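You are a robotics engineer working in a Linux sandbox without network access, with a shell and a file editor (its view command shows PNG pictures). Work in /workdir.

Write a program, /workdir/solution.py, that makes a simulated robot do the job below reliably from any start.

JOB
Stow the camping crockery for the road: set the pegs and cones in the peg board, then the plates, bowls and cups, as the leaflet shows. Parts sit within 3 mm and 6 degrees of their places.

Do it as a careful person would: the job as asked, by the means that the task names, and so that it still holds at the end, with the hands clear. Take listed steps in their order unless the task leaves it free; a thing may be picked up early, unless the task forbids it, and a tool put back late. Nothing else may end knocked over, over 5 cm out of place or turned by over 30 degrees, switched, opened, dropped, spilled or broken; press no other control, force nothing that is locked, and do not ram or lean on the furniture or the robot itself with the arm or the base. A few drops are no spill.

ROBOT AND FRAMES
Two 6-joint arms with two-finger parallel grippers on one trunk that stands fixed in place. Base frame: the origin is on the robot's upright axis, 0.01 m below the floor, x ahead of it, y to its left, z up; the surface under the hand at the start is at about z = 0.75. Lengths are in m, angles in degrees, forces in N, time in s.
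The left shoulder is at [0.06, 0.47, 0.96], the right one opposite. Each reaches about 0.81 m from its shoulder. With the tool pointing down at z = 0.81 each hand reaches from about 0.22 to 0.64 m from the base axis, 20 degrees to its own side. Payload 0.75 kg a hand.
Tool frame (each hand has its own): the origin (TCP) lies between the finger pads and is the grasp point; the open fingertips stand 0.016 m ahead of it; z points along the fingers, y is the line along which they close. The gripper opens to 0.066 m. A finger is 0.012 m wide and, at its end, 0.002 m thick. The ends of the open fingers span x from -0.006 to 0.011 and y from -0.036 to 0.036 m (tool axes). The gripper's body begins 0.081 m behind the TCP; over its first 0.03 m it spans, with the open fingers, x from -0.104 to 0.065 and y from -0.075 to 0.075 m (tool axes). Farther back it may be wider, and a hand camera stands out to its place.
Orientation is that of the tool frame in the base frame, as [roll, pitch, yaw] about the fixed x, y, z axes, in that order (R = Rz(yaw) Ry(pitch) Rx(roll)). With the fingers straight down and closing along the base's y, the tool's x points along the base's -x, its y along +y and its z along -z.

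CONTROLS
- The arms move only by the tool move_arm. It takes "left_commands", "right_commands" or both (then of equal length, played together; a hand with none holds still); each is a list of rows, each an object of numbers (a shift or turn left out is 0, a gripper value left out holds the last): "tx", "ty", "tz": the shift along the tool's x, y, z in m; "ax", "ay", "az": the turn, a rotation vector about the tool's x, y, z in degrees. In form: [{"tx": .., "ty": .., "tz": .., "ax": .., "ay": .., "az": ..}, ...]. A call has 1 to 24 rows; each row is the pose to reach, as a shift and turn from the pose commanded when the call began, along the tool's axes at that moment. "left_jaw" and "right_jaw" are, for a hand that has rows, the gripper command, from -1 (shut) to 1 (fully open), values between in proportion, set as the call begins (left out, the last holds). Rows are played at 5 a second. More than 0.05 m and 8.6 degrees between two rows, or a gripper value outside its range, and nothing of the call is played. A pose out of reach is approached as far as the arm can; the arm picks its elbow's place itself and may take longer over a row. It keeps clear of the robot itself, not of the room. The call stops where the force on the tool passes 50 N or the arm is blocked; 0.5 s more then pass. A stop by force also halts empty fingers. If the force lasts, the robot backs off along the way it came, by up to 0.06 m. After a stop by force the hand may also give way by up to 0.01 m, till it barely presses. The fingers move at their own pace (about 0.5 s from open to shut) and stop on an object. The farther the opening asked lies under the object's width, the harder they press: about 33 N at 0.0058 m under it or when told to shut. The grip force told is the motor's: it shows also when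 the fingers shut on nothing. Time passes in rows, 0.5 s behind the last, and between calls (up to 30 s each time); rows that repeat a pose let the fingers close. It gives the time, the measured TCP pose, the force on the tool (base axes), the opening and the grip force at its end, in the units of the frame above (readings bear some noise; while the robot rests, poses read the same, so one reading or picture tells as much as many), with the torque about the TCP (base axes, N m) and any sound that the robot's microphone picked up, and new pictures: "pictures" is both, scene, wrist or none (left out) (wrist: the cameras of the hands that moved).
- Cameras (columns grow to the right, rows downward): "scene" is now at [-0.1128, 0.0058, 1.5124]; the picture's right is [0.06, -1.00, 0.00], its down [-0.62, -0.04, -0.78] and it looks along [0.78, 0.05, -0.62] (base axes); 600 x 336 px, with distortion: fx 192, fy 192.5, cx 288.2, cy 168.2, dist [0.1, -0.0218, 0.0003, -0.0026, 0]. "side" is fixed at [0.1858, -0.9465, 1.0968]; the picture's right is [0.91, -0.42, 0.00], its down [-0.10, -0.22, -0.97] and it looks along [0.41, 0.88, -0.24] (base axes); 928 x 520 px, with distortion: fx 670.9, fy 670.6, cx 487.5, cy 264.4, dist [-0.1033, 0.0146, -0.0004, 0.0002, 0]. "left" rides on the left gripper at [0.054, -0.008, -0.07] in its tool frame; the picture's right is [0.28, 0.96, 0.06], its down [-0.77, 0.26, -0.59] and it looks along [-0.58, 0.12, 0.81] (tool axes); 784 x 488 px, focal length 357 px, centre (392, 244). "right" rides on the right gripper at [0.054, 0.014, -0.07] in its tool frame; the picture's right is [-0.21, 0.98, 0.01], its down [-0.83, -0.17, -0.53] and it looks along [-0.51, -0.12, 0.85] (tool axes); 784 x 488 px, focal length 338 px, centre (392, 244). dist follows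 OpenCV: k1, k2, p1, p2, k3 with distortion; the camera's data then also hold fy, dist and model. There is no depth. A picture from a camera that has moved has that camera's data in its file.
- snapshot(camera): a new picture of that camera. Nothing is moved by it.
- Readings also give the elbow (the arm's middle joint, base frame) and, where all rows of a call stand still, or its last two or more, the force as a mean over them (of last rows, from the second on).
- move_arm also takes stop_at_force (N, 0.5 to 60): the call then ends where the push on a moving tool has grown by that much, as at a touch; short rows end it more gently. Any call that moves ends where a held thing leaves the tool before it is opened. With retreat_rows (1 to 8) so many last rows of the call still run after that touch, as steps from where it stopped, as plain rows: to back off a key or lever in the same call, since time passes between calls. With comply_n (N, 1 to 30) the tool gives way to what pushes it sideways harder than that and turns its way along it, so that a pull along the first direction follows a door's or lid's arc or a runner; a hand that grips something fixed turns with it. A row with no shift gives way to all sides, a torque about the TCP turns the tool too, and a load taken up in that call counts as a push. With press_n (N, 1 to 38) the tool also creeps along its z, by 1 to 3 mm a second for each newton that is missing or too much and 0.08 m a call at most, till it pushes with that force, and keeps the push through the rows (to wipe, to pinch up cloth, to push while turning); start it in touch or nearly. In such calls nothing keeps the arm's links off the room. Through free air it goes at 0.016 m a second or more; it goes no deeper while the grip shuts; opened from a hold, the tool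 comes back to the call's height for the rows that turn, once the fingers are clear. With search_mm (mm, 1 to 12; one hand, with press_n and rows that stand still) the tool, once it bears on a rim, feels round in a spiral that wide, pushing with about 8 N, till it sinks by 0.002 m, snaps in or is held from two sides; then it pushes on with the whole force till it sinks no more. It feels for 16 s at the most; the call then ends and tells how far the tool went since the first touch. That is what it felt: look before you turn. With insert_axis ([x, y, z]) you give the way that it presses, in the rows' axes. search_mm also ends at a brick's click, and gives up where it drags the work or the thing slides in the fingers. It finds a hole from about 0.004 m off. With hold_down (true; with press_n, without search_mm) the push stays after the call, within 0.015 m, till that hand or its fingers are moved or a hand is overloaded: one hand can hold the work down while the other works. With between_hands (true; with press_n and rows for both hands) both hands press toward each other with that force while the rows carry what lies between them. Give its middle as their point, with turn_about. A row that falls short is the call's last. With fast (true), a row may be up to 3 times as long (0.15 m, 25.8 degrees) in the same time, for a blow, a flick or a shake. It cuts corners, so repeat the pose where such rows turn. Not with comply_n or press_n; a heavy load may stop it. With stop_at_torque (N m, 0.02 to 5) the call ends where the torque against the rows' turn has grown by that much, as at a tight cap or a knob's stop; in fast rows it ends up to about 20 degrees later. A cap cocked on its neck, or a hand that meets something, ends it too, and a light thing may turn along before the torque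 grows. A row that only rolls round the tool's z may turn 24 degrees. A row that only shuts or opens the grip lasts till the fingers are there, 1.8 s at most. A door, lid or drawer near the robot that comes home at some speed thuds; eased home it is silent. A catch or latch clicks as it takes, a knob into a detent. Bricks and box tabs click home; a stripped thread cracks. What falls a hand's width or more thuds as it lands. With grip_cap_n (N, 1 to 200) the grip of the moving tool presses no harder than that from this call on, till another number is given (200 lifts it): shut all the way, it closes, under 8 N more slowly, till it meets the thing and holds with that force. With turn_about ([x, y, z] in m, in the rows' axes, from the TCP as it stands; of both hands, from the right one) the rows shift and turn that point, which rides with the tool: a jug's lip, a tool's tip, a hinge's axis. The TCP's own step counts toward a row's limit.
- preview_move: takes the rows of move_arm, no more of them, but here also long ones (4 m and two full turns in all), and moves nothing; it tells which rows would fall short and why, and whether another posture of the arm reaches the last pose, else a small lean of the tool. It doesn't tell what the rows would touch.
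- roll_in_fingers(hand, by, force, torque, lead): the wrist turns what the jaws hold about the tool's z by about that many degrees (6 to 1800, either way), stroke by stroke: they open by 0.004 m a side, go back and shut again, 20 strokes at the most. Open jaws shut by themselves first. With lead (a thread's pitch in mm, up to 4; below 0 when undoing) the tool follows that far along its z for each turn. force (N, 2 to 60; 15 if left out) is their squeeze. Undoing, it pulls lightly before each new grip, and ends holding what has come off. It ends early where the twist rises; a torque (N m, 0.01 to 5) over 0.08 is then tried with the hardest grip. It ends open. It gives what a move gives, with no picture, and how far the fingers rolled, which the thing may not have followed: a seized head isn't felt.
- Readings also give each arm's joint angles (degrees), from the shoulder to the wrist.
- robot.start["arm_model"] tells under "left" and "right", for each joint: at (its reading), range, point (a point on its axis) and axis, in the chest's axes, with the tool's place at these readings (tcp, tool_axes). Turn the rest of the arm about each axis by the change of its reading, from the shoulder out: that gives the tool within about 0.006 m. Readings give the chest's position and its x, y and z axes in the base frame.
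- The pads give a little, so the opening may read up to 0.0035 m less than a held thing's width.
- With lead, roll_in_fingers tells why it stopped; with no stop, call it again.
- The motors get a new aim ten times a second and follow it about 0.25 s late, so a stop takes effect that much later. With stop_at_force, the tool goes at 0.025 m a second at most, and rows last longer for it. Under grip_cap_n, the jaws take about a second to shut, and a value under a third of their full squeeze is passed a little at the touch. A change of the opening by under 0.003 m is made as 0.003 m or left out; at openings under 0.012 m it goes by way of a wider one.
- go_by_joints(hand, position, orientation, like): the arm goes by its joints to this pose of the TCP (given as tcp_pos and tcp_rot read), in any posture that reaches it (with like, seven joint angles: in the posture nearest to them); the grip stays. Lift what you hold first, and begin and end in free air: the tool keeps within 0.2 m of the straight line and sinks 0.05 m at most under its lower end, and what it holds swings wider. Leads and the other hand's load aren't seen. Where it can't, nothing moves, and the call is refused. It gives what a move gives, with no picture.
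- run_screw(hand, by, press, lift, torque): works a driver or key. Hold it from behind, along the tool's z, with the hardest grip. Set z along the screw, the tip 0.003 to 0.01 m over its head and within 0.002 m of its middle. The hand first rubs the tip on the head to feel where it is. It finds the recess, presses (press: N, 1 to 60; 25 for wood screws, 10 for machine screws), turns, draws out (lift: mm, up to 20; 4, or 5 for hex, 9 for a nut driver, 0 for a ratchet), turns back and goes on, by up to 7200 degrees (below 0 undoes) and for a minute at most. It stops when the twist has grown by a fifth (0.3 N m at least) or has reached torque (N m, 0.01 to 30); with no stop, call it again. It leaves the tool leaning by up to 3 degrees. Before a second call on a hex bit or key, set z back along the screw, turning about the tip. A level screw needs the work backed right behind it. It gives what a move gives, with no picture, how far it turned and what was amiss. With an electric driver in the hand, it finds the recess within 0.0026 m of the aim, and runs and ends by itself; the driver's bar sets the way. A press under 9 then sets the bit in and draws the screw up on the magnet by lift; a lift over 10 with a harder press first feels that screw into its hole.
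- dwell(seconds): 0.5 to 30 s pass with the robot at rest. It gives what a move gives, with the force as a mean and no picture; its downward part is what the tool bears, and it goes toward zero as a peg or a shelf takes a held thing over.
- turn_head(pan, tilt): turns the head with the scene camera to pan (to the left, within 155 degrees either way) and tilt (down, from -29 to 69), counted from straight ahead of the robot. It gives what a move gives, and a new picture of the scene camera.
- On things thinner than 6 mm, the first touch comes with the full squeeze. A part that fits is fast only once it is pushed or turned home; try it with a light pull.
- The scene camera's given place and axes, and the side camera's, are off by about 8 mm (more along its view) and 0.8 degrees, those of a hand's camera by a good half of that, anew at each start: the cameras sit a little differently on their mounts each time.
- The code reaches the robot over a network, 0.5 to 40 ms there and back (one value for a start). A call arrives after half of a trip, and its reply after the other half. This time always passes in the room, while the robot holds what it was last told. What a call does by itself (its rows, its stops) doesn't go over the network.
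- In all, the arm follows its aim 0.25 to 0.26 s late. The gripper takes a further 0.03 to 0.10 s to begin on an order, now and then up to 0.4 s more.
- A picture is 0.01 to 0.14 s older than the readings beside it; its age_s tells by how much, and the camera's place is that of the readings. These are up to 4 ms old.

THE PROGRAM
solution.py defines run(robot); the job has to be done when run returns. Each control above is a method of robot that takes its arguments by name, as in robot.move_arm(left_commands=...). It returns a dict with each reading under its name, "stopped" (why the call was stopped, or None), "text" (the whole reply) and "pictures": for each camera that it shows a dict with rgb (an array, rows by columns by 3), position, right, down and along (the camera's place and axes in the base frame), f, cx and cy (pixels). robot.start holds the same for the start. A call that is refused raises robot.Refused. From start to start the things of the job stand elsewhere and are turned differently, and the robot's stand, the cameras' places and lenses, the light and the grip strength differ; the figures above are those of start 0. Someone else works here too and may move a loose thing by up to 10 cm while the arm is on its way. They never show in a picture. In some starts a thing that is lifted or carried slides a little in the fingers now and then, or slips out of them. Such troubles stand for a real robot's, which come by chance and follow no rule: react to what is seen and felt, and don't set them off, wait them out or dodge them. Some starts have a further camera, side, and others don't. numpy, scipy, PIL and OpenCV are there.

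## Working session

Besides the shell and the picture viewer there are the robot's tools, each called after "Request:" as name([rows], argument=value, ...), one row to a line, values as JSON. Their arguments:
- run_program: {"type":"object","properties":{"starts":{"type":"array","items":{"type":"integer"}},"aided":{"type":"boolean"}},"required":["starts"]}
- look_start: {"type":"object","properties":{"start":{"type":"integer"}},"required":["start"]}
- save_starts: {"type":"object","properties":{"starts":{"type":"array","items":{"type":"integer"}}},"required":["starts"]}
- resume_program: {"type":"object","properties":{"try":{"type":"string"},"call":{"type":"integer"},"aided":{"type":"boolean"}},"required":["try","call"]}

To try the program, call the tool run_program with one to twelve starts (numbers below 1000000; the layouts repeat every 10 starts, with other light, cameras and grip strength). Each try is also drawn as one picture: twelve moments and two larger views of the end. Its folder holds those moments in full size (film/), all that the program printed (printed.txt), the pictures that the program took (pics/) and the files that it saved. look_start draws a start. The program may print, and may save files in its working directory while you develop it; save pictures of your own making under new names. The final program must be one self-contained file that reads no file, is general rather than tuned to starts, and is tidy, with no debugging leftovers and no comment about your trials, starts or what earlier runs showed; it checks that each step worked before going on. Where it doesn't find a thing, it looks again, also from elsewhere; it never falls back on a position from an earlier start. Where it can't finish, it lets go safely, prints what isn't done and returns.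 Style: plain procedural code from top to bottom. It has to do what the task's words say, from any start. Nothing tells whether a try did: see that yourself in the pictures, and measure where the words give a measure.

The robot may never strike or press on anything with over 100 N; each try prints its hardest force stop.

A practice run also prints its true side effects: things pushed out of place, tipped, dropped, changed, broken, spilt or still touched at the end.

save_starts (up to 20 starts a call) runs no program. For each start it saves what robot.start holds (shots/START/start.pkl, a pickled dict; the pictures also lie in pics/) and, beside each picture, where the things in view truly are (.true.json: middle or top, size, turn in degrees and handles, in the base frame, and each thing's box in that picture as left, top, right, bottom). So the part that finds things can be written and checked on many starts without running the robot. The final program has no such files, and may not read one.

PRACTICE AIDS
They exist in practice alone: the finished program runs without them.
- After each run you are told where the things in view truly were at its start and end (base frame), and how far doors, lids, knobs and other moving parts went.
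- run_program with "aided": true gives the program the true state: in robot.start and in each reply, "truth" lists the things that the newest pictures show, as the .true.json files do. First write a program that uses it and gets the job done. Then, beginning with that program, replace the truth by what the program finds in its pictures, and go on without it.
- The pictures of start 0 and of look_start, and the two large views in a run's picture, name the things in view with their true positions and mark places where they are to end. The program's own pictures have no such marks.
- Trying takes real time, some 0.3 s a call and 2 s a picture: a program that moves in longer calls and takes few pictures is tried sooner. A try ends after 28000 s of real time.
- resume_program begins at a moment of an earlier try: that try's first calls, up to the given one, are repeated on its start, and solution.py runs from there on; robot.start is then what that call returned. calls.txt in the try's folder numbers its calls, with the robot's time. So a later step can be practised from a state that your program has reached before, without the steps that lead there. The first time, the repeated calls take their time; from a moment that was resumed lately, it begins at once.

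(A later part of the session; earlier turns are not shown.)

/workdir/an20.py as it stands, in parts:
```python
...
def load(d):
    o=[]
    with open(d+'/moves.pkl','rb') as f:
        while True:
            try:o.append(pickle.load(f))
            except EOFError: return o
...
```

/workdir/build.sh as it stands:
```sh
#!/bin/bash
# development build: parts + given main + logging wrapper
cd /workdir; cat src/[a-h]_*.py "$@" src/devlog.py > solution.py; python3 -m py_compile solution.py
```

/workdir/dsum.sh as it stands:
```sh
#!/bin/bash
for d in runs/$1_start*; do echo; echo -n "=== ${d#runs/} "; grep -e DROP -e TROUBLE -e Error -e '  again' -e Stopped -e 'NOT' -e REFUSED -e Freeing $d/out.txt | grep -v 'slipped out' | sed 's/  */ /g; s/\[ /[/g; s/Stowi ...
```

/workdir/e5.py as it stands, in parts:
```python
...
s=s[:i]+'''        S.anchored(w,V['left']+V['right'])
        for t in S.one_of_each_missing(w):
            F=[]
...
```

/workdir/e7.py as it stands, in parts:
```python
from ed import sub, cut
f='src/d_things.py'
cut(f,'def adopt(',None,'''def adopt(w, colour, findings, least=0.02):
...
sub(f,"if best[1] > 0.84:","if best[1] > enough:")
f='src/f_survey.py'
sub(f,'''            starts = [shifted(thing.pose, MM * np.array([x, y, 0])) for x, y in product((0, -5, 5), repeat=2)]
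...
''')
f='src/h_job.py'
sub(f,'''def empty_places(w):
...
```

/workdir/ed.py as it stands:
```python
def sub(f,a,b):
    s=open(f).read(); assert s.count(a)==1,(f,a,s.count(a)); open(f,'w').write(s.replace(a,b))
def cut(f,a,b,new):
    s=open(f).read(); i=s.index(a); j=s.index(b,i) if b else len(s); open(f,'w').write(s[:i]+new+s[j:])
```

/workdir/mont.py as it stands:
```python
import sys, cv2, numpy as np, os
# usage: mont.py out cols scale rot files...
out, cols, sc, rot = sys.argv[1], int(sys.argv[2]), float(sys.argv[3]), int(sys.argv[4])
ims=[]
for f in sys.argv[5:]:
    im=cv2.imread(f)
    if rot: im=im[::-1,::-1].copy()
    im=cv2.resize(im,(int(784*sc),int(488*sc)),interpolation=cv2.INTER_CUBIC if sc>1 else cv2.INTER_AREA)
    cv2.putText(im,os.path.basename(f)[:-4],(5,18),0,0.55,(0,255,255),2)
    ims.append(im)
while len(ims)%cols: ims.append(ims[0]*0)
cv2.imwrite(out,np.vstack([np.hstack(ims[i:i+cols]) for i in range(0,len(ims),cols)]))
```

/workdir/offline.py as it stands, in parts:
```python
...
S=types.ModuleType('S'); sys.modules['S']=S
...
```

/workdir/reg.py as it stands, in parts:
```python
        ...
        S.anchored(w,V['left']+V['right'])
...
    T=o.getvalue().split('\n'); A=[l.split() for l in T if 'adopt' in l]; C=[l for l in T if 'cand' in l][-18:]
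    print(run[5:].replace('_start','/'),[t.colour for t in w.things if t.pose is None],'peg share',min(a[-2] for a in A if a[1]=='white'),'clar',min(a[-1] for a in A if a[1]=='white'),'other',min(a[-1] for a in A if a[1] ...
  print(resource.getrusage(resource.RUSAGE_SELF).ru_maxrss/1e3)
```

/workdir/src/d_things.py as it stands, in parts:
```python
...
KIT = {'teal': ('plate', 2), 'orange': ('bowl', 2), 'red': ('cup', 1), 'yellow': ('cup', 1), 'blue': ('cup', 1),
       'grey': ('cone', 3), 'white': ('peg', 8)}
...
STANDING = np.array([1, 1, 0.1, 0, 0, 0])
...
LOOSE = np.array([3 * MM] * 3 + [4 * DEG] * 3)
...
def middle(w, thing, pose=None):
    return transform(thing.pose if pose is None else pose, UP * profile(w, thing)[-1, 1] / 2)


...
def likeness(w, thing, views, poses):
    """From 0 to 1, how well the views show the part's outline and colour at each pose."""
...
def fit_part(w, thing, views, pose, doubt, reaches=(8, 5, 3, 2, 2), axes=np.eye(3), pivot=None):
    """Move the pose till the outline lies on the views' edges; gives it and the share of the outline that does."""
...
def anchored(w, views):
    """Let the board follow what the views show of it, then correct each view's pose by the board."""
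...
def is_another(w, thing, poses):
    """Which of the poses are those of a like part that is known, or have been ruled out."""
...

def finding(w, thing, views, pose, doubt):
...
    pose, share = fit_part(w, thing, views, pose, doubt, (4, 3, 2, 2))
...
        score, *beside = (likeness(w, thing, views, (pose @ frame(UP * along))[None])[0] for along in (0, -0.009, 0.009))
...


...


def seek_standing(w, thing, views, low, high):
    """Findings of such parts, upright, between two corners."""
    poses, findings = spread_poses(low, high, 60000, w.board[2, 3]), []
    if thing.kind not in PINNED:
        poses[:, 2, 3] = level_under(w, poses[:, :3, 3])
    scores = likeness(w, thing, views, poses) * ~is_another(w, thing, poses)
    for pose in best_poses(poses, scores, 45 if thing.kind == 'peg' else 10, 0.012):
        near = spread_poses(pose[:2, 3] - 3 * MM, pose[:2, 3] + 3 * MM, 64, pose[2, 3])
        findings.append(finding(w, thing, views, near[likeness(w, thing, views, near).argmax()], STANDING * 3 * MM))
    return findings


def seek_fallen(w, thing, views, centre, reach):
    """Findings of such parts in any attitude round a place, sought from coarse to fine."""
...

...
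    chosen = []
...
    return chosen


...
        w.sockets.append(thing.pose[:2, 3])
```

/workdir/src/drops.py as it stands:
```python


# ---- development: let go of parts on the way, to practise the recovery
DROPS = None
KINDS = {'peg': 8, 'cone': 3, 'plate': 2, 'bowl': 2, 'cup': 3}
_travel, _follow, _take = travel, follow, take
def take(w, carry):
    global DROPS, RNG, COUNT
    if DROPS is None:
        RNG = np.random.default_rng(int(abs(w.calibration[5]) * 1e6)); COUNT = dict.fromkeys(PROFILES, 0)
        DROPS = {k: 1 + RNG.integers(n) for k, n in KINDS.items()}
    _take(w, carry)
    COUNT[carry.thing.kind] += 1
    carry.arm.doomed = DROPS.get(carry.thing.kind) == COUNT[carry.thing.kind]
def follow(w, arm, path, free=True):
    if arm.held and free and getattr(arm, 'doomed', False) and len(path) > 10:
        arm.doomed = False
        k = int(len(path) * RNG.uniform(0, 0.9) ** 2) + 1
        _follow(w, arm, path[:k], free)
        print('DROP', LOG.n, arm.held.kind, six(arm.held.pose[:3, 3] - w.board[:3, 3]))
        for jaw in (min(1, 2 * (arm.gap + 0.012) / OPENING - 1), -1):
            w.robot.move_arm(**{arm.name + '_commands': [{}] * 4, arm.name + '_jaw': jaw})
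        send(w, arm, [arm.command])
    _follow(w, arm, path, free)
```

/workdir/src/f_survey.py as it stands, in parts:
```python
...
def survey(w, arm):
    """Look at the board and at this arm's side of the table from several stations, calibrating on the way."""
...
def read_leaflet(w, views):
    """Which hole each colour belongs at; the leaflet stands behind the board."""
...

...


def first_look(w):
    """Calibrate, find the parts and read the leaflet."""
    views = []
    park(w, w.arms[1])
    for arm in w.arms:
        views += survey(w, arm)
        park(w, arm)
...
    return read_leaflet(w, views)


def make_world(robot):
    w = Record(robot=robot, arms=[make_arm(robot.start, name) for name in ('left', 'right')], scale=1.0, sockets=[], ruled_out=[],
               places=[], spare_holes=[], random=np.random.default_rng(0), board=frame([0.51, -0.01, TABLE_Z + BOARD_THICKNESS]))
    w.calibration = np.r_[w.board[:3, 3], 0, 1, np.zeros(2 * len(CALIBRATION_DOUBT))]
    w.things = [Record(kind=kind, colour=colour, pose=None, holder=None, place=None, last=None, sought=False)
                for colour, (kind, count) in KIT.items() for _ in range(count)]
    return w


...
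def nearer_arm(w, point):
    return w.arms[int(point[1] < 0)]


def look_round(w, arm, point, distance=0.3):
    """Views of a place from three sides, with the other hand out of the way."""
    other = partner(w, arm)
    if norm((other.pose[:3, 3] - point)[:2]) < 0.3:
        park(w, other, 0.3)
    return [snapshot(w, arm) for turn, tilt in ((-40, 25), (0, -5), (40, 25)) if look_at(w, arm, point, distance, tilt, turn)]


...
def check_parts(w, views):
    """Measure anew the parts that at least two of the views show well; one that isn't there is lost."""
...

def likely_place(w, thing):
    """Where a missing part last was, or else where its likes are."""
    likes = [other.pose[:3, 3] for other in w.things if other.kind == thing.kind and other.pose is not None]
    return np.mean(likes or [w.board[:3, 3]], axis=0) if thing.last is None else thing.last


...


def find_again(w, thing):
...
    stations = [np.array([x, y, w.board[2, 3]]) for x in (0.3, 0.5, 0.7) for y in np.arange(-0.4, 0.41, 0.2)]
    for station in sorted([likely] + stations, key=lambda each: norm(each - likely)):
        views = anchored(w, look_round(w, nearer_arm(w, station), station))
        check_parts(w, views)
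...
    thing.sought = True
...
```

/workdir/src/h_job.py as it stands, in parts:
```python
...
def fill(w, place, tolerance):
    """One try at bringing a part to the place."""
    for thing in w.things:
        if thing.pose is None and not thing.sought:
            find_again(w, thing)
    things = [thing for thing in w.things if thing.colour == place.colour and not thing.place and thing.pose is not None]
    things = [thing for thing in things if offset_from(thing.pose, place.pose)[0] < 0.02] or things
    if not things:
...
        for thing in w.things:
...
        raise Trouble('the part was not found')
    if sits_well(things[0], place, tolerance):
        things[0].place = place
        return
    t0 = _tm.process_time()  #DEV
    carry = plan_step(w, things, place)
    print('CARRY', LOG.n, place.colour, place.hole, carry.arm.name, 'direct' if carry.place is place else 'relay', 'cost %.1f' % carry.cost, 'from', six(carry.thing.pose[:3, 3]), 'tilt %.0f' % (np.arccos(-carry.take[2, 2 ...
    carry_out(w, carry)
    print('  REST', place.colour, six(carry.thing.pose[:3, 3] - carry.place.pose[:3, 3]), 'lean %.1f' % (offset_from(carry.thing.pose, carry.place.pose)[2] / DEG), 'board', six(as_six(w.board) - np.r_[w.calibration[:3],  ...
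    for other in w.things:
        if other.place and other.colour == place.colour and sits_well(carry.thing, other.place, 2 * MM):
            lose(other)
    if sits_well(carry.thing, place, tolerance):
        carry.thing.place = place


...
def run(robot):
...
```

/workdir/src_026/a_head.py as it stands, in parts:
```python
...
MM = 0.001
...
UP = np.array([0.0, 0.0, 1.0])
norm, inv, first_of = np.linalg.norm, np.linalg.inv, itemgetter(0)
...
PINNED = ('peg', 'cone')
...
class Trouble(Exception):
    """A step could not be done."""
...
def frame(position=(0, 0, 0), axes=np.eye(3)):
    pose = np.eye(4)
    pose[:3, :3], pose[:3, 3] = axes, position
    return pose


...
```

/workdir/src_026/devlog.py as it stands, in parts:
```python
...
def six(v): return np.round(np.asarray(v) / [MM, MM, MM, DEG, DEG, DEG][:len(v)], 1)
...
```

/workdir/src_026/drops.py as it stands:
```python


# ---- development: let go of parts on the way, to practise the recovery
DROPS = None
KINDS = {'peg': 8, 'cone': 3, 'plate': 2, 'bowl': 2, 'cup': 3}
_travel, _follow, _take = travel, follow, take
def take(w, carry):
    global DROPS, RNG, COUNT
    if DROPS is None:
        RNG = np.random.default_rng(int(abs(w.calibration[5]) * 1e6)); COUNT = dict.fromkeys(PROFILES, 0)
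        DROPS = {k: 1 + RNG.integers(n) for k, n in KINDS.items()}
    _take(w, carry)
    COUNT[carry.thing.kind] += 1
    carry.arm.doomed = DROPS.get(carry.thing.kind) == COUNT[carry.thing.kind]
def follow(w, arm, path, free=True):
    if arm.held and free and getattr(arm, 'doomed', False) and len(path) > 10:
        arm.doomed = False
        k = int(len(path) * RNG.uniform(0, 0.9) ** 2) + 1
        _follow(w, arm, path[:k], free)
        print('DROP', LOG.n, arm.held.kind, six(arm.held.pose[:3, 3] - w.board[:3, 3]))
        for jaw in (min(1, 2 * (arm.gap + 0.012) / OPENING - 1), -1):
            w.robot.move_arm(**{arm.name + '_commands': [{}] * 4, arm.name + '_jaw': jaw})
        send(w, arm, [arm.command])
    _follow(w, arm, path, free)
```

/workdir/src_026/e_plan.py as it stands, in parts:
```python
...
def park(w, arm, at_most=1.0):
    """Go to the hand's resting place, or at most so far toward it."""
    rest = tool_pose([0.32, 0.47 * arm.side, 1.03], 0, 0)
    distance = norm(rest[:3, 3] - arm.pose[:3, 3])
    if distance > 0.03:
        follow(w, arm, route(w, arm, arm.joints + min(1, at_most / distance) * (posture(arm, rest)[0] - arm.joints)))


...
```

```bash
cd /workdir && cp -r src src_026 && cat > e8.py <<'E'
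from ed import sub, cut
f='src/d_things.py'
cut(f,"def finding(w,","def seek_standing",'''def finding(w, thing, views, pose, doubt):
    """The pose near this one that fits best, the share of its outline that lies on edges, and how clearly it shows, ends and all."""
    pose, share = fit_part(w, thing, views, pose, doubt, (4, 3, 2, 2))
    found = Record(pose=pose, share=share, clarity=0)
    if share > 0.72:
        score, *beside = (likeness(w, thing, views, (pose @ frame(UP * along))[None])[0] for along in (0, -0.009, 0.009))
        found.clarity = share ** 3 * (score - max(beside)) * (score > 0.3)
        print('  cand', thing.colour, six(pose[:3, 3]), pose[:3, 2], '%.3f %.2f %.2f' % (found.clarity, score, share))  #DEV
    return found


def is_sure(found):
    return found.clarity > 0.13 or found.clarity > 0.035 and found.share > 0.9


''')
cut(f,"def likely_place","",'''def distinct(w, thing, findings, earlier=()):
    """The findings that are worth a look, clearest first: one for each spot, and none at the spots of earlier ones."""
    chosen = []
    for found in sorted(findings, key=lambda each: -each.clarity):
        gaps = [norm(middle(w, thing, found.pose) - middle(w, thing, other.pose)) for other in [*chosen, *earlier]]
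        if found.clarity > 0.02 and min(gaps, default=1) > 0.022 and not is_another(w, thing, found.pose[None])[0]:
            chosen.append(found)
    return chosen


def adopt(w, thing, found):
    thing.pose = found.pose
    print('  adopt', thing.colour, six(found.pose[:3, 3]), found.pose[:3, 2], '%.2f %.3f' % (found.share, found.clarity))  #DEV
    if thing.kind in PINNED and thing.pose[2, 2] > 0.99:
        w.sockets.append(thing.pose[:2, 3])
''')
f='src/f_survey.py'
cut(f,"def first_look","def make_world",'''def find_parts(w, views):
    """Find the parts on either side in that arm's views; keep those that are sure once it is known what covers what."""
    sides = {arm.side: [view for view in views if view.arm is arm] for arm in w.arms}
    for colour in KIT:
        things, findings = [thing for thing in w.things if thing.colour == colour], []
        for side in sides:
            right, left = sorted([w.board[1, 3], 0.54 * side])
            findings += seek_standing(w, things[0], sides[side], [0.2, right], [0.85, left])
        for thing, found in zip(things, distinct(w, things[0], findings)):
            thing.pose = found.pose
    findings = [(thing, finding(w, thing, sides[nearer_arm(w, thing.pose[:3, 3]).side], thing.pose, STANDING * 3 * MM))
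                for thing in w.things if thing.pose is not None]
    for thing, found in findings:
        thing.pose = None
        if is_sure(found):
            adopt(w, thing, found)


def first_look(w):
    """Calibrate, find the parts and read the leaflet."""
    views = []
    park(w, w.arms[1])
    for arm in w.arms:
        views += survey(w, arm)
        park(w, arm)
    find_parts(w, anchored(w, views))
    return read_leaflet(w, views)


''')
cut(f,"def find_again","",'''def likely_place(w, thing):
    """Where a missing part last was, or else where its likes are."""
    likes = [other.pose[:3, 3] for other in w.things if other.kind == thing.kind and other.pose is not None]
    return np.mean(likes or [w.board[:3, 3]], axis=0) if thing.last is None else thing.last


def closer_look(w, thing, found):
    spot = middle(w, thing, found.pose)
    views = anchored(w, look_round(w, nearer_arm(w, spot), spot, 0.22))
    starts = found.pose, fit_part(w, thing, views, found.pose, LOOSE)[0]
    return max((finding(w, thing, views, start, LOOSE) for start in starts), key=lambda each: each.clarity)


def find_again(w, thing):
    """Look for a part where it is likely to be, then farther and farther off, till a closer look bears a finding out."""
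    likely, unsure = np.r_[likely_place(w, thing)[:2], w.board[2, 3]], []
    stations = [np.array([x, y, w.board[2, 3]]) for x in (0.3, 0.5, 0.7) for y in np.arange(-0.4, 0.41, 0.2)]
    for station in sorted([likely] + stations, key=lambda each: norm(each - likely)):
        views = anchored(w, look_round(w, nearer_arm(w, station), station))
        check_parts(w, views)
        findings = seek_standing(w, thing, views, station[:2] - 0.15, station[:2] + 0.15)
        if not any(map(is_sure, distinct(w, thing, findings))):
            findings += seek_fallen(w, thing, views, station, 0.15)
        for found in (distinct(w, thing, filter(is_sure, findings)) or distinct(w, thing, findings, unsure))[:2]:
            print('  closer', LOG.n, six(found.pose[:3, 3]), found.pose[:3, 2], '%.2f %.3f' % (found.share, found.clarity))  #DEV
            found = closer_look(w, thing, found)
            print('  gives', LOG.n, six(found.pose[:3, 3]), found.pose[:3, 2], '%.2f %.3f' % (found.share, found.clarity))  #DEV
            if is_sure(found) and distinct(w, thing, [found]):
                print('  again', LOG.n, thing.colour, six(found.pose[:3, 3] - likely), found.pose[:3, 2])  #DEV
                return adopt(w, thing, found)
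            unsure.append(found)
    thing.sought = True
    for found in distinct(w, thing, unsure)[:1]:
        adopt(w, thing, found)
''')
f='src/h_job.py'
sub(f,"""    if not things:
        raise Trouble('the part was not found')
""","""    if not things:
        w.ruled_out.clear()
        for thing in w.things:
            thing.sought = False
        raise Trouble('the part was not found')
""")
E
python3 e8.py && python3 - <<'E'
from ed import cut
cut('reg.py',"        for t in S.one_of_each_missing","  print(resource",'''        S.find_parts(w,V['left']+V['right'])
    T=o.getvalue().split('\\n'); A=[l.split() for l in T if 'adopt' in l]; C=[l for l in T if 'cand' in l][-18:]
    print(run[5:].replace('_start','/'),[t.colour for t in w.things if t.pose is None],'peg share',min(a[-2] for a in A if a[1]=='white'),'clar',min(a[-1] for a in A if a[1]=='white'),'other',min(a[-1] for a in A if a[1]!='white'),[(c.split()[1],c.split(']')[-1]) for c in C if not S.is_sure(S.Record(clarity=float(c.split()[-3]),share=float(c.split()[-1])-.001))],flush=True)
''')
E
./build.sh; (python3 reg.py '026*' > v/r1.txt 2>&1 &) ; python3 reg.py '014*' '019_start3?'; sleep 45; cat v/r1.txt
```

```text
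014/20 [] peg share 0.94 clar 0.080 other 0.220 []
014/21 [] peg share 0.97 clar 0.122 other 0.253 []
014/22 [] peg share 0.94 clar 0.046 other 0.227 []
014/23 ['white', 'white'] peg share 0.91 clar 0.074 other 0.219 [('white', ' 0.053 0.36 0.87'), ('white', ' 0.050 0.53 0.89')]
014/24 ['white'] peg share 0.92 clar 0.044 other 0.229 [('white', ' 0.071 0.54 0.86')]
014/25 ['white', 'white'] peg share 0.92 clar 0.065 other 0.238 [('white', ' 0.082 0.58 0.89'), ('white', ' 0.066 0.42 0.83')]
014/26 [] peg share 0.94 clar 0.086 other 0.269 []
014/27 [] peg share 0.96 clar 0.103 other 0.232 []
014/28 [] peg share 0.96 clar 0.092 other 0.128 []
014/29 [] peg share 0.98 clar 0.093 other 0.253 []
019/31 ['white'] peg share 0.91 clar 0.081 other 0.249 [('white', ' 0.105 0.48 0.90')]
019/32 ['white', 'white'] peg share 0.93 clar 0.073 other 0.199 [('white', ' 0.046 0.56 0.84'), ('white', ' 0.038 0.55 0.89')]
019/37 [] peg share 0.92 clar 0.067 other 0.130 []
421.336
026/30 ['white', 'white'] peg share 0.95 clar 0.067 other 0.159 [('white', ' 0.083 0.46 0.87'), ('white', ' 0.051 0.38 0.86')]
026/33 [] peg share 0.95 clar 0.051 other 0.253 []
026/34 [] peg share 0.97 clar 0.089 other 0.218 []
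026/35 [] peg share 0.94 clar 0.094 other 0.224 []
026/36 ['white', 'white'] peg share 0.92 clar 0.095 other 0.227 [('white', ' 0.056 0.51 0.90'), ('white', ' 0.052 0.52 0.84')]
026/38 [] peg share 0.97 clar 0.109 other 0.220 []
026/39 [] peg share 0.90 clar 0.068 other 0.236 [('white', ' 0.103 0.63 0.90')]
026/41 [] peg share 0.96 clar 0.070 other 0.217 []
463.312
```

```bash
cd /workdir && ./build.sh src/drops.py
```

```text
(no output)
```

Request:
run_program(starts=[19,23,25,31,32,33])

```text
start 19: the program ran to its end; ended at 1391 s after 922 calls; force stops 0; side effects: none; picture: runs/027_start19/film.png
truly, at the start (base frame, m): 
truly, at the end (base frame, m): peg board middle [0.534, -0.074, 0.751], turned -98.0 degrees; crockery peg middle [0.633, 0.046, 0.785], turned -84.0 degrees; crockery peg middle [0.619, -0.059, 0.785], turned -112.0 degrees; crockery peg middle [0.514, -0.045, 0.785], turned -112.0 degrees; crockery peg middle [0.528, 0.06, 0.785], turned -112.0 degrees; crockery peg middle [0.605, -0.162, 0.785], turned -134.0 degrees; crockery peg middle [0.559, -0.104, 0.785], turned 48.0 degrees; crockery peg middle [0.545, -0.208, 0.785], turned -137.0 degrees; crockery peg middle [0.5, -0.148, 0.785], turned -123.0 degrees; cup cone middle [0.469, 0.015, 0.771], turned 158.0 degrees; camping cup middle [0.469, 0.015, 0.793], turned -35.0 degrees; cup cone middle [0.441, -0.194, 0.771], turned -123.0 degrees; camping cup middle [0.456, -0.089, 0.793], turned -89.0 degrees; cup cone middle [0.456, -0.089, 0.771], turned -75.0 degrees; camping cup middle [0.443, -0.193, 0.793], turned -86.0 degrees; camping plate middle [0.574, 0.001, 0.777], turned 125.0 degrees
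Everything is stowed.
real time 1424 cpu 117

start 23: the program ran to its end; ended at 2939 s after 1538 calls; force stops 0; side effects: none; picture: runs/027_start23/film.png
truly, at the start (base frame, m): peg board middle [0.551, 0.032, 0.759], turned -89.0 degrees; crockery peg middle [0.384, 0.283, 0.792], turned -84.0 degrees; crockery peg middle [0.388, 0.241, 0.792], turned -84.0 degrees; crockery peg middle [0.425, 0.287, 0.792], turned -84.0 degrees; crockery peg middle [0.43, 0.246, 0.792], turned -84.0 degrees; crockery peg middle [0.467, 0.292, 0.792], turned -84.0 degrees; crockery peg middle [0.471, 0.25, 0.792], turned -84.0 degrees; crockery peg middle [0.508, 0.296, 0.792], turned -84.0 degrees; crockery peg middle [0.513, 0.255, 0.792], turned -84.0 degrees; cup cone middle [0.461, -0.215, 0.778], turned -84.0 degrees; camping cup middle [0.636, -0.331, 0.782], turned -85.0 degrees; cup cone middle [0.53, -0.207, 0.778], turned -84.0 degrees; camping cup middle [0.333, -0.197, 0.782], turned -113.0 degrees; cup cone middle [0.6, -0.2, 0.778], turned -84.0 degrees; camping cup middle [0.545, -0.318, 0.782], turned -99.0 degrees; camping plate middle [0.397, 0.41, 0.761], turned -102.0 degrees
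truly, at the end (base frame, m): peg board middle [0.554, 0.032, 0.759], turned -89.0 degrees; crockery peg middle [0.633, 0.059, 0.792], turned -89.0 degrees; crockery peg middle [0.529, 0.159, 0.792], turned -83.0 degrees; crockery peg middle [0.631, 0.161, 0.792], turned -83.0 degrees; crockery peg middle [0.532, -0.045, 0.792], turned -133.0 degrees; crockery peg middle [0.531, 0.057, 0.792], turned -100.0 degrees; crockery peg middle [0.584, -0.095, 0.792], turned -115.0 degrees; crockery peg middle [0.583, 0.007, 0.792], turned -102.0 degrees; crockery peg middle [0.634, -0.044, 0.792], turned 159.0 degrees; cup cone middle [0.478, 0.108, 0.778], turned -63.0 degrees; camping cup middle [0.636, -0.331, 0.782], turned -85.0 degrees; cup cone middle [0.48, 0.005, 0.778], turned -72.0 degrees; camping cup middle [0.333, -0.197, 0.782], turned -113.0 degrees; cup cone middle [0.233, 0.053, 0.768], turned 162.0 degrees; camping cup middle [0.545, -0.318, 0.782], turned -99.0 degrees; camping plate middle [0.404, 0.411, 0.761], turned -102.0 degrees

real time 2488 cpu 507

start 25: the program ran to its end; ended at 2947 s after 1517 calls; force stops 0; side effects: none; picture: runs/027_start25/film.png
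truly, at the start (base frame, m): peg board middle [0.516, 0.015, 0.759], turned -87.0 degrees; crockery peg middle [0.394, 0.275, 0.797], turned -87.0 degrees; crockery peg middle [0.396, 0.228, 0.797], turned -87.0 degrees; crockery peg middle [0.441, 0.277, 0.797], turned -87.0 degrees; crockery peg middle [0.444, 0.23, 0.797], turned -87.0 degrees; crockery peg middle [0.488, 0.28, 0.797], turned -87.0 degrees; crockery peg middle [0.491, 0.233, 0.797], turned -87.0 degrees; crockery peg middle [0.535, 0.283, 0.797], turned -87.0 degrees; crockery peg middle [0.538, 0.235, 0.797], turned -87.0 degrees; cup cone middle [0.388, -0.228, 0.781], turned -86.0 degrees; camping cup middle [0.627, -0.277, 0.785], turned -87.0 degrees; cup cone middle [0.466, -0.223, 0.781], turned -86.0 degrees; camping cup middle [0.532, -0.333, 0.785], turned -79.0 degrees; cup cone middle [0.545, -0.217, 0.781], turned -86.0 degrees; camping cup middle [0.42, -0.356, 0.785], turned -62.0 degrees; camping plate middle [0.401, 0.397, 0.762], turned -91.0 degrees
truly, at the end (base frame, m): peg board middle [0.523, 0.008, 0.759], turned -87.0 degrees; crockery peg middle [0.611, 0.043, 0.797], turned -102.0 degrees; crockery peg middle [0.493, 0.033, 0.797], turned -102.0 degrees; crockery peg middle [0.604, 0.157, 0.797], turned -102.0 degrees; crockery peg middle [0.488, 0.152, 0.797], turned -103.0 degrees; crockery peg middle [0.556, -0.019, 0.797], turned -102.0 degrees; crockery peg middle [0.617, -0.073, 0.797], turned -103.0 degrees; crockery peg middle [0.5, -0.08, 0.809], turned -39.0 degrees; crockery peg middle [0.563, -0.134, 0.797], turned -159.0 degrees; cup cone middle [0.435, 0.091, 0.781], turned -67.0 degrees; camping cup middle [0.627, -0.277, 0.785], turned -87.0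 degrees; cup cone middle [0.441, -0.025, 0.781], turned -54.0 degrees; camping cup middle [0.532, -0.333, 0.785], turned -79.0 degrees; cup cone middle [0.447, -0.141, 0.781], turned -73.0 degrees; camping cup middle [0.42, -0.356, 0.785], turned -62.0 degrees; camping plate middle [0.543, 0.095, 0.782], turned -5.0 degrees

real time 2553 cpu 539

start 31: the program ran to its end; ended at 2575 s after 1510 calls; force stops 0; side effects: none; picture: runs/027_start31/film.png
truly, at the start (base frame, m): 
truly, at the end (base frame, m): 

real time 2417 cpu 383

start 32: the program ran to its end; ended at 1443 s after 946 calls; force stops 0; side effects: none; picture: runs/027_start32/film.png
truly, at the start (base frame, m): 
truly, at the end (base frame, m): peg board middle [0.511, -0.044, 0.75], turned -94.0 degrees; crockery peg middle [0.611, 0.091, 0.786], turned -95.0 degrees; crockery peg middle [0.602, -0.023, 0.786], turned -126.0 degrees; crockery peg middle [0.488, -0.014, 0.786], turned -111.0 degrees; crockery peg middle [0.593, -0.136, 0.786], turned -129.0 degrees; crockery peg middle [0.497, 0.099, 0.786], turned -106.0 degrees; crockery peg middle [0.541, -0.075, 0.786], turned -120.0 degrees; crockery peg middle [0.532, -0.188, 0.786], turned -97.0 degrees; crockery peg middle [0.48, -0.127, 0.786], turned -118.0 degrees; cup cone middle [0.419, -0.18, 0.771], turned -155.0 degrees; camping cup middle [0.436, 0.048, 0.795], turned -53.0 degrees; cup cone middle [0.436, 0.048, 0.771], turned -70.0 degrees; camping cup middle [0.428, -0.066, 0.795], turned -41.0 degrees; cup cone middle [0.427, -0.066, 0.771], turned -74.0 degrees; camping cup middle [0.42, -0.179, 0.795], turned -75.0 degrees; camping plate middle [0.548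, 0.037, 0.778], turned -174.0 degrees
Everything is stowed.
real time 1460 cpu 117

start 33: the program ran to its end; ended at 2419 s after 1402 calls; force stops 0; side effects: crock plate1 was dropped, not set down; picture: runs/027_start33/film.png
truly, at the start (base frame, m): peg board middle [0.551, 0.032, 0.759], turned -89.0 degrees; crockery peg middle [0.384, 0.283, 0.792], turned -84.0 degrees; crockery peg middle [0.388, 0.241, 0.792], turned -84.0 degrees; crockery peg middle [0.425, 0.287, 0.792], turned -84.0 degrees; crockery peg middle [0.43, 0.246, 0.792], turned -84.0 degrees; crockery peg middle [0.467, 0.292, 0.792], turned -84.0 degrees; crockery peg middle [0.471, 0.25, 0.792], turned -84.0 degrees; crockery peg middle [0.508, 0.296, 0.792], turned -84.0 degrees; crockery peg middle [0.513, 0.255, 0.792], turned -84.0 degrees; cup cone middle [0.461, -0.215, 0.778], turned -84.0 degrees; camping cup middle [0.636, -0.331, 0.782], turned -85.0 degrees; cup cone middle [0.53, -0.207, 0.778], turned -84.0 degrees; camping cup middle [0.333, -0.197, 0.782], turned -113.0 degrees; cup cone middle [0.6, -0.2, 0.778], turned -84.0 degrees; camping cup middle [0.545, -0.318, 0.782], turned -99.0 degrees; camping plate middle [0.397, 0.41, 0.761], turned -102.0 degrees
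truly, at the end (base frame, m): peg board middle [0.553, 0.031, 0.759], turned -89.0 degrees; crockery peg middle [0.633, 0.058, 0.792], turned -90.0 degrees; crockery peg middle [0.531, -0.045, 0.792], turned -104.0 degrees; crockery peg middle [0.631, 0.16, 0.792], turned -77.0 degrees; crockery peg middle [0.583, -0.096, 0.792], turned -105.0 degrees; crockery peg middle [0.53, 0.057, 0.792], turned -98.0 degrees; crockery peg middle [0.529, 0.159, 0.792], turned -89.0 degrees; crockery peg middle [0.634, -0.044, 0.792], turned -121.0 degrees; crockery peg middle [0.582, 0.006, 0.792], turned -92.0 degrees; cup cone middle [0.479, 0.107, 0.778], turned -63.0 degrees; camping cup middle [0.479, 0.107, 0.8], turned -118.0 degrees; cup cone middle [0.481, -0.097, 0.778], turned -71.0 degrees; camping cup middle [0.48, 0.006, 0.8], turned -108.0 degrees; cup cone middle [0.48, 0.005, 0.778], turned -68.0 degrees; camping cup middle [0.482, -0.096, 0.8], turned -75.0 degrees; camping plate middle [0.58, 0.106, 0.779], turned -8.0 degrees
Everything is stowed.
real time 2190 cpu 329
```

```bash
cd /workdir; ./dsum.sh 027 30 | cut -c1-420
```

```text
=== 027_start19 
DROP 219 peg [17 -27 88] |  again 236 white [-1. -4 6] [-0.85 -0.53 -0. ]
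DROP 397 cone [-69 85 69] |  again 414 grey [9 2 12] [0.21 0.56 0 ]
DROP 528 plate [49 87 98] |  again 546 teal [-19 -13 0] [-0. 0. 1.]
DROP 731 bowl [247. -345 22] |  again 748 orange [-18 -7 8] [-0.92 -0 0.32]
DROP 808 cup [70 -364 70] |  again 824 yellow [-2 -1 -18] [0.01 0. 1. ]
=== 027_start23 
DROP 185 peg [-24. -4 72] |  again 209 white [1 1 13] [0.01 -0. 1. ]
DROP 409 cone [-44 -62 98] | T 553 grey cone: the part was not found. | T 668 grey cone: the part was not found. | T 795 grey cone: the part was not found. | T 916 grey cone: the part was not found. | T 1037 grey cone: the part was not found. | T 1158 grey cone: the part was not found. | T 1284 grey cone: the part was not found. | T 1405 grey cone: the part was not found. | NOT FILLED the grey cone at column 6, row 1
DROP 1534 plate [-159 377 41] |  if LOG.n > 1500: raise SystemError('too long') #DEV | SystemError: too long
=== 027_start25  |  again 47 white [38 25 0] [0. -0. 1.] |  again 59 white [82 -23 0] [0. -0. 1.]
DROP 237 peg [-90 26. 101]
DROP 520 cone [-78 -53 83] |  again 537 grey [-0 0 14] [0. -0. 1.]
DROP 636 plate [65. 132 92] | T 746 teal plate: the part was not found. | T 846 teal plate: the part was not found. | T 946 teal plate: the part was not found. | T 1046 teal plate: the part was not found. | T 1152 teal plate: the part was not found. | T 1252 teal plate: the part was not found. | T 1358 teal plate: the part was not found. | NOT FILLED the teal plate at column 2, row 3
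DROP 1471 bowl [226 -359. 7] |  again 1489 orange [4 1 -19] [0. 0. 1.] |  if LOG.n > 1500: raise SystemError('too long') #DEV | SystemError: too long
=== 027_start31  | T held 42 the arm did not get there
DROP 342 cone [-77 98 92] |  again 358 grey [83 -24 42] [0. -0. -1.] | T 410 grey cone: no grip takes it to its place. | T 535 grey cone: the part was not found. |  again 547 grey [-0 0 42] [0.01 -0. -1. ] | T 547 grey cone: no grip takes it to its place. |  again 638 grey [282 513 2. ] [0.58 -0.07 0.81] | T 638 grey cone: no grip takes it to its place. |  again 656 grey [3 -11 35] [-0.78 0.09 -0.62] | T 656 grey con
DROP 1203 plate [169 262 -1] |  again 1221 teal [7. -1. -20] [0. -0. 1.] | T held 1243 it cannot be made out in the fingers | T held 1271 it cannot be made out in the fingers
DROP 1492 bowl [265 -359 31] |  again 1510 orange [38. 4 10] [0.94 0 0.34] | T 1510 orange bowl: no grip takes it to its place. |  if LOG.n > 1500: raise SystemError('too long') #DEV | SystemError: too long
=== 027_start32  |  again 47 white [-95 -10 0] [0. 0. 1.] |  again 59 white [-75 37 -0] [0. -0. 1.]
DROP 253 peg [-81 35 25. ]
DROP 348 cone [-86 -46 41] | T held 362 it cannot be made out in the fingers | T held 383 it cannot be made out in the fingers | T held 454 it does not go into its place | T 469 grey cone: it did not stay where it was put. |  again 482 grey [-1 3 -5] [0.03 0 0 ] | T 549 teal plate: moved. |  again 564 teal [17 66 -19] [-0. 0. 1.]
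DROP 574 plate [177 368 33] |  again 592 teal [0. -0 -19] [-0. 0. 1.]
DROP 762 bowl [189 -397 15] |  again 779 orange [-28 -7 -17] [-0. -0. 1.]
DROP 866 cup [70 -330 87] |  again 882 yellow [-5 -1 -18] [0. 0. 1.]
=== 027_start33 
DROP 318 cone [-95. -246 83] |  again 334 grey [2 0 0] [-0. -0. 1.]
DROP 454 plate [50 123. 97] | T 564 teal plate: the part was not found. | T 669 teal plate: the part was not found. | T 774 teal plate: the part was not found. | T 885 teal plate: the part was not found. | T 990 teal plate: the part was not found. | T 1101 teal plate: the part was not found. |  again 1125 teal [-25 -47 6] [-0.01 -0.01 1. ]
```

```bash
cd /workdir && cat part.sh; for s in "23 409 553" "25 636 746" "33 454 564"; do set -- $s; echo "== $1"; awk -v a="DROP $2" -v b="TROUBLE $3" 'index($0,a){p=1} index($0,b){p=0} p' runs/027_start$1/out.txt | grep -E "closer|gives|cand|STOP|SOUND" | cut -c1-110 | head -14; done; echo; grep -n -B12 -A3 "TROUBLE held 42" runs/027_start31/out.txt | cut -c1-150 | tail -12; python3 mont.py v/a.png 3 0.6 1 $(ls runs/027_start25/pics/*.png | sort -V | awk -F/ '{split($4,a,"_"); print a[1], $0}' | sort -n | awk '{print $2}' | head -0) 2>/dev/null; head -3 runs/027_start25/calls.txt
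```

```text
#!/bin/bash
# usage: part.sh 013_start1 from to : lines between the checkpoints
awk -v a=$2 -v b=${3:-99999} '/^CHECKPOINT/{n=$2} n>=a&&n<b' runs/$1/out.txt | grep -v -e '^CHECKPOINT' -e '^  File' -e '^    [a-z~^]' -e '^     ' -e '^$' | sed 's/  */ /g; s/\[ /[/g' | awk '/^ settle/{s=$0; sub(/ settle /,"",s); printf "s%s", s; next} /^ down/{s=$0; sub(/ down /,"",s); sub(/ \[[^\[]*$/,"",s); printf " d%s", s; next} {printf "\n%s", substr($0,1,150)}'; echo
== 23
  cand grey [478.7 109.7 769.1] [-0.02 -0.11  0.99] 0.208 0.66 0.79
  cand grey [755.  -27.3 804.9] [ 0.79 -0.57 -0.2 ] 0.032 0.42 0.73
  cand grey [775.1 -34.4 803.8] [ 0.58 -0.63 -0.51] 0.022 0.36 0.74
  closer 440 [755.  -27.3 804.9] [ 0.79 -0.57 -0.2 ] 0.73 0.032
  gives 447 [755.8 -27.2 804.9] [ 0.82 -0.54 -0.2 ] 0.52 0.000
  cand grey [246.8  52.  771.6] [-0.97  0.1  -0.2 ] 0.297 0.66 0.85
  closer 453 [246.8  52.  771.6] [-0.97  0.1  -0.2 ] 0.85 0.297
  gives 459 [245.9  51.4 772.3] [-0.98  0.1  -0.2 ] 0.63 0.000
  cand grey [791.9 -35.3 793.5] [-0.73 -0.57  0.38] -0.003 0.45 0.72
  cand grey [796.4 -30.8 791.3] [-0.75 -0.6   0.29] 0.034 0.51 0.73
  cand grey [751.5 -63.7 810.8] [ 0.76  0.57 -0.32] -0.000 0.30 0.73
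  cand grey [749.6 -65.6 812.2] [ 0.76  0.56 -0.33] -0.004 0.31 0.75
  cand grey [749.6 -57.  809. ] [ 0.87  0.39 -0.3 ] 0.017 0.37 0.74
  cand grey [743.3 -75.7 816.7] [ 0.74  0.59 -0.32] -0.000 0.24 0.73
== 25
  cand teal [546.8  87.9 775.8] [0.02 0.01 1.  ] 0.345 0.68 0.88
  cand teal [547.5  87.5 768. ] [0. 0. 1.] -0.000 0.00 0.91
  cand teal [547.3  87.8 774.9] [0.01 0.   1.  ] 0.519 0.70 0.96
  cand teal [545.3  92.4 776.9] [ 0.   -0.01  1.  ] 0.195 0.61 0.76
  cand teal [540.   92.9 781.3] [-0.   -0.08  1.  ] 0.168 0.50 0.75
  closer 653 [540.   92.9 781.3] [-0.   -0.08  1.  ] 0.75 0.168
  cand teal [547.2  87.4 774.4] [-0.01  0.    1.  ] 0.513 0.74 0.98
  gives 659 [547.2  87.4 774.4] [-0.01  0.    1.  ] 0.98 0.513
  cand teal [546.6  87.3 774.9] [-0. -0.  1.] 0.473 0.69 0.97
== 33
  cand teal [580.8 110.2 772.7] [-0.01 -0.01  1.  ] 0.432 0.66 0.96
  cand teal [580.1 112.  773.4] [-0.02 -0.02  1.  ] 0.285 0.60 0.83
  cand teal [580.5 110.3 772.9] [-0.01 -0.01  1.  ] 0.408 0.67 0.94
  cand teal [577.8 113.3 775.2] [-0.   -0.02  1.  ] 0.224 0.58 0.85
  cand teal [579.2 107.4 775.9] [-0.01  0.06  1.  ] 0.116 0.45 0.74
  cand teal [573.8 111.  778.2] [0.02 0.04 1.  ] 0.095 0.45 0.72
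  closer 477 [573.8 111.  778.2] [0.02 0.04 1.  ] 0.72 0.095
  gives 483 [575.1 111.  777.3] [0.   0.03 1.  ] 0.59 0.000
  cand teal [581.6 109.6 772.9] [ 0.   -0.02  1.  ] 0.425 0.68 0.91

73-[('t', 1, 2), ('t', 1, 2), ('o', 4, 2), ('o', 4, 2), ('y', 1, 0), ('r', 3, 0), ('b', 5, 0)] []
74-board [502.65 -54.52 764.54  -6.73 105.39] cost 210.42072110775402 188
75-CHECKPOINT 35 white
76-CARRY 35 white (2, 3) left direct cost 1.0 from [422.5 231.6 764.5] tilt 54 cpu 4.2
77-  before grip 38 [-1.7 -1.  -1.5 -0.1 -0.   0. ] 0.97 0.50
78-   settle [ 0.5 -0.8  0.4]
79-  shut 40 [11.5] 32.7 [ 1.2 -0.6  0.4 -0.1 -0.   0.2]
80-STOP 42 None ["row 12 (row 12: the arm can't take that pose from this posture; short by 0.021 m and 1.0 degrees)"] [11.5] [499.6 136.  933.4] 107.9
81:TROUBLE held 42 the arm did not get there
82-  board 49 61 57.99392537457153 [ 0.  -0.1  0.   0.   0.   0. ]
83-  held 55 [-1.1  0.2  0.9  0.3  0.4 -0.3] 0.97 0.53 0+0 10+0[-0.1 -0.1  0.1] [11.5]
84-  at [ 0.4 -1.9 32.7] lean 0.6 [-inf]
1 3.6 s move_arm
2 5.5 s move_arm
3 5.5 s snapshot
```

```bash
cd /workdir && cat > pics.py <<'E'
# usage: pics.py cols scale run:first:last ...   montage of the pictures taken in these calls
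import sys,subprocess,logs
F=[]
for a in sys.argv[3:]:
    r,i,j=a.split(':'); L=logs.load('runs/'+r.replace('/','_start'))
    F+=[p['file'] for n,k,d in L[int(i):int(j)+1] for p in d['pictures'].values()]
subprocess.run(['python3','mont.py','v/a.png',sys.argv[1],sys.argv[2],'1']+F); print(len(F))
E
python3 pics.py 3 0.6 027/25:640:648 027/33:458:466
```

```text
6
```

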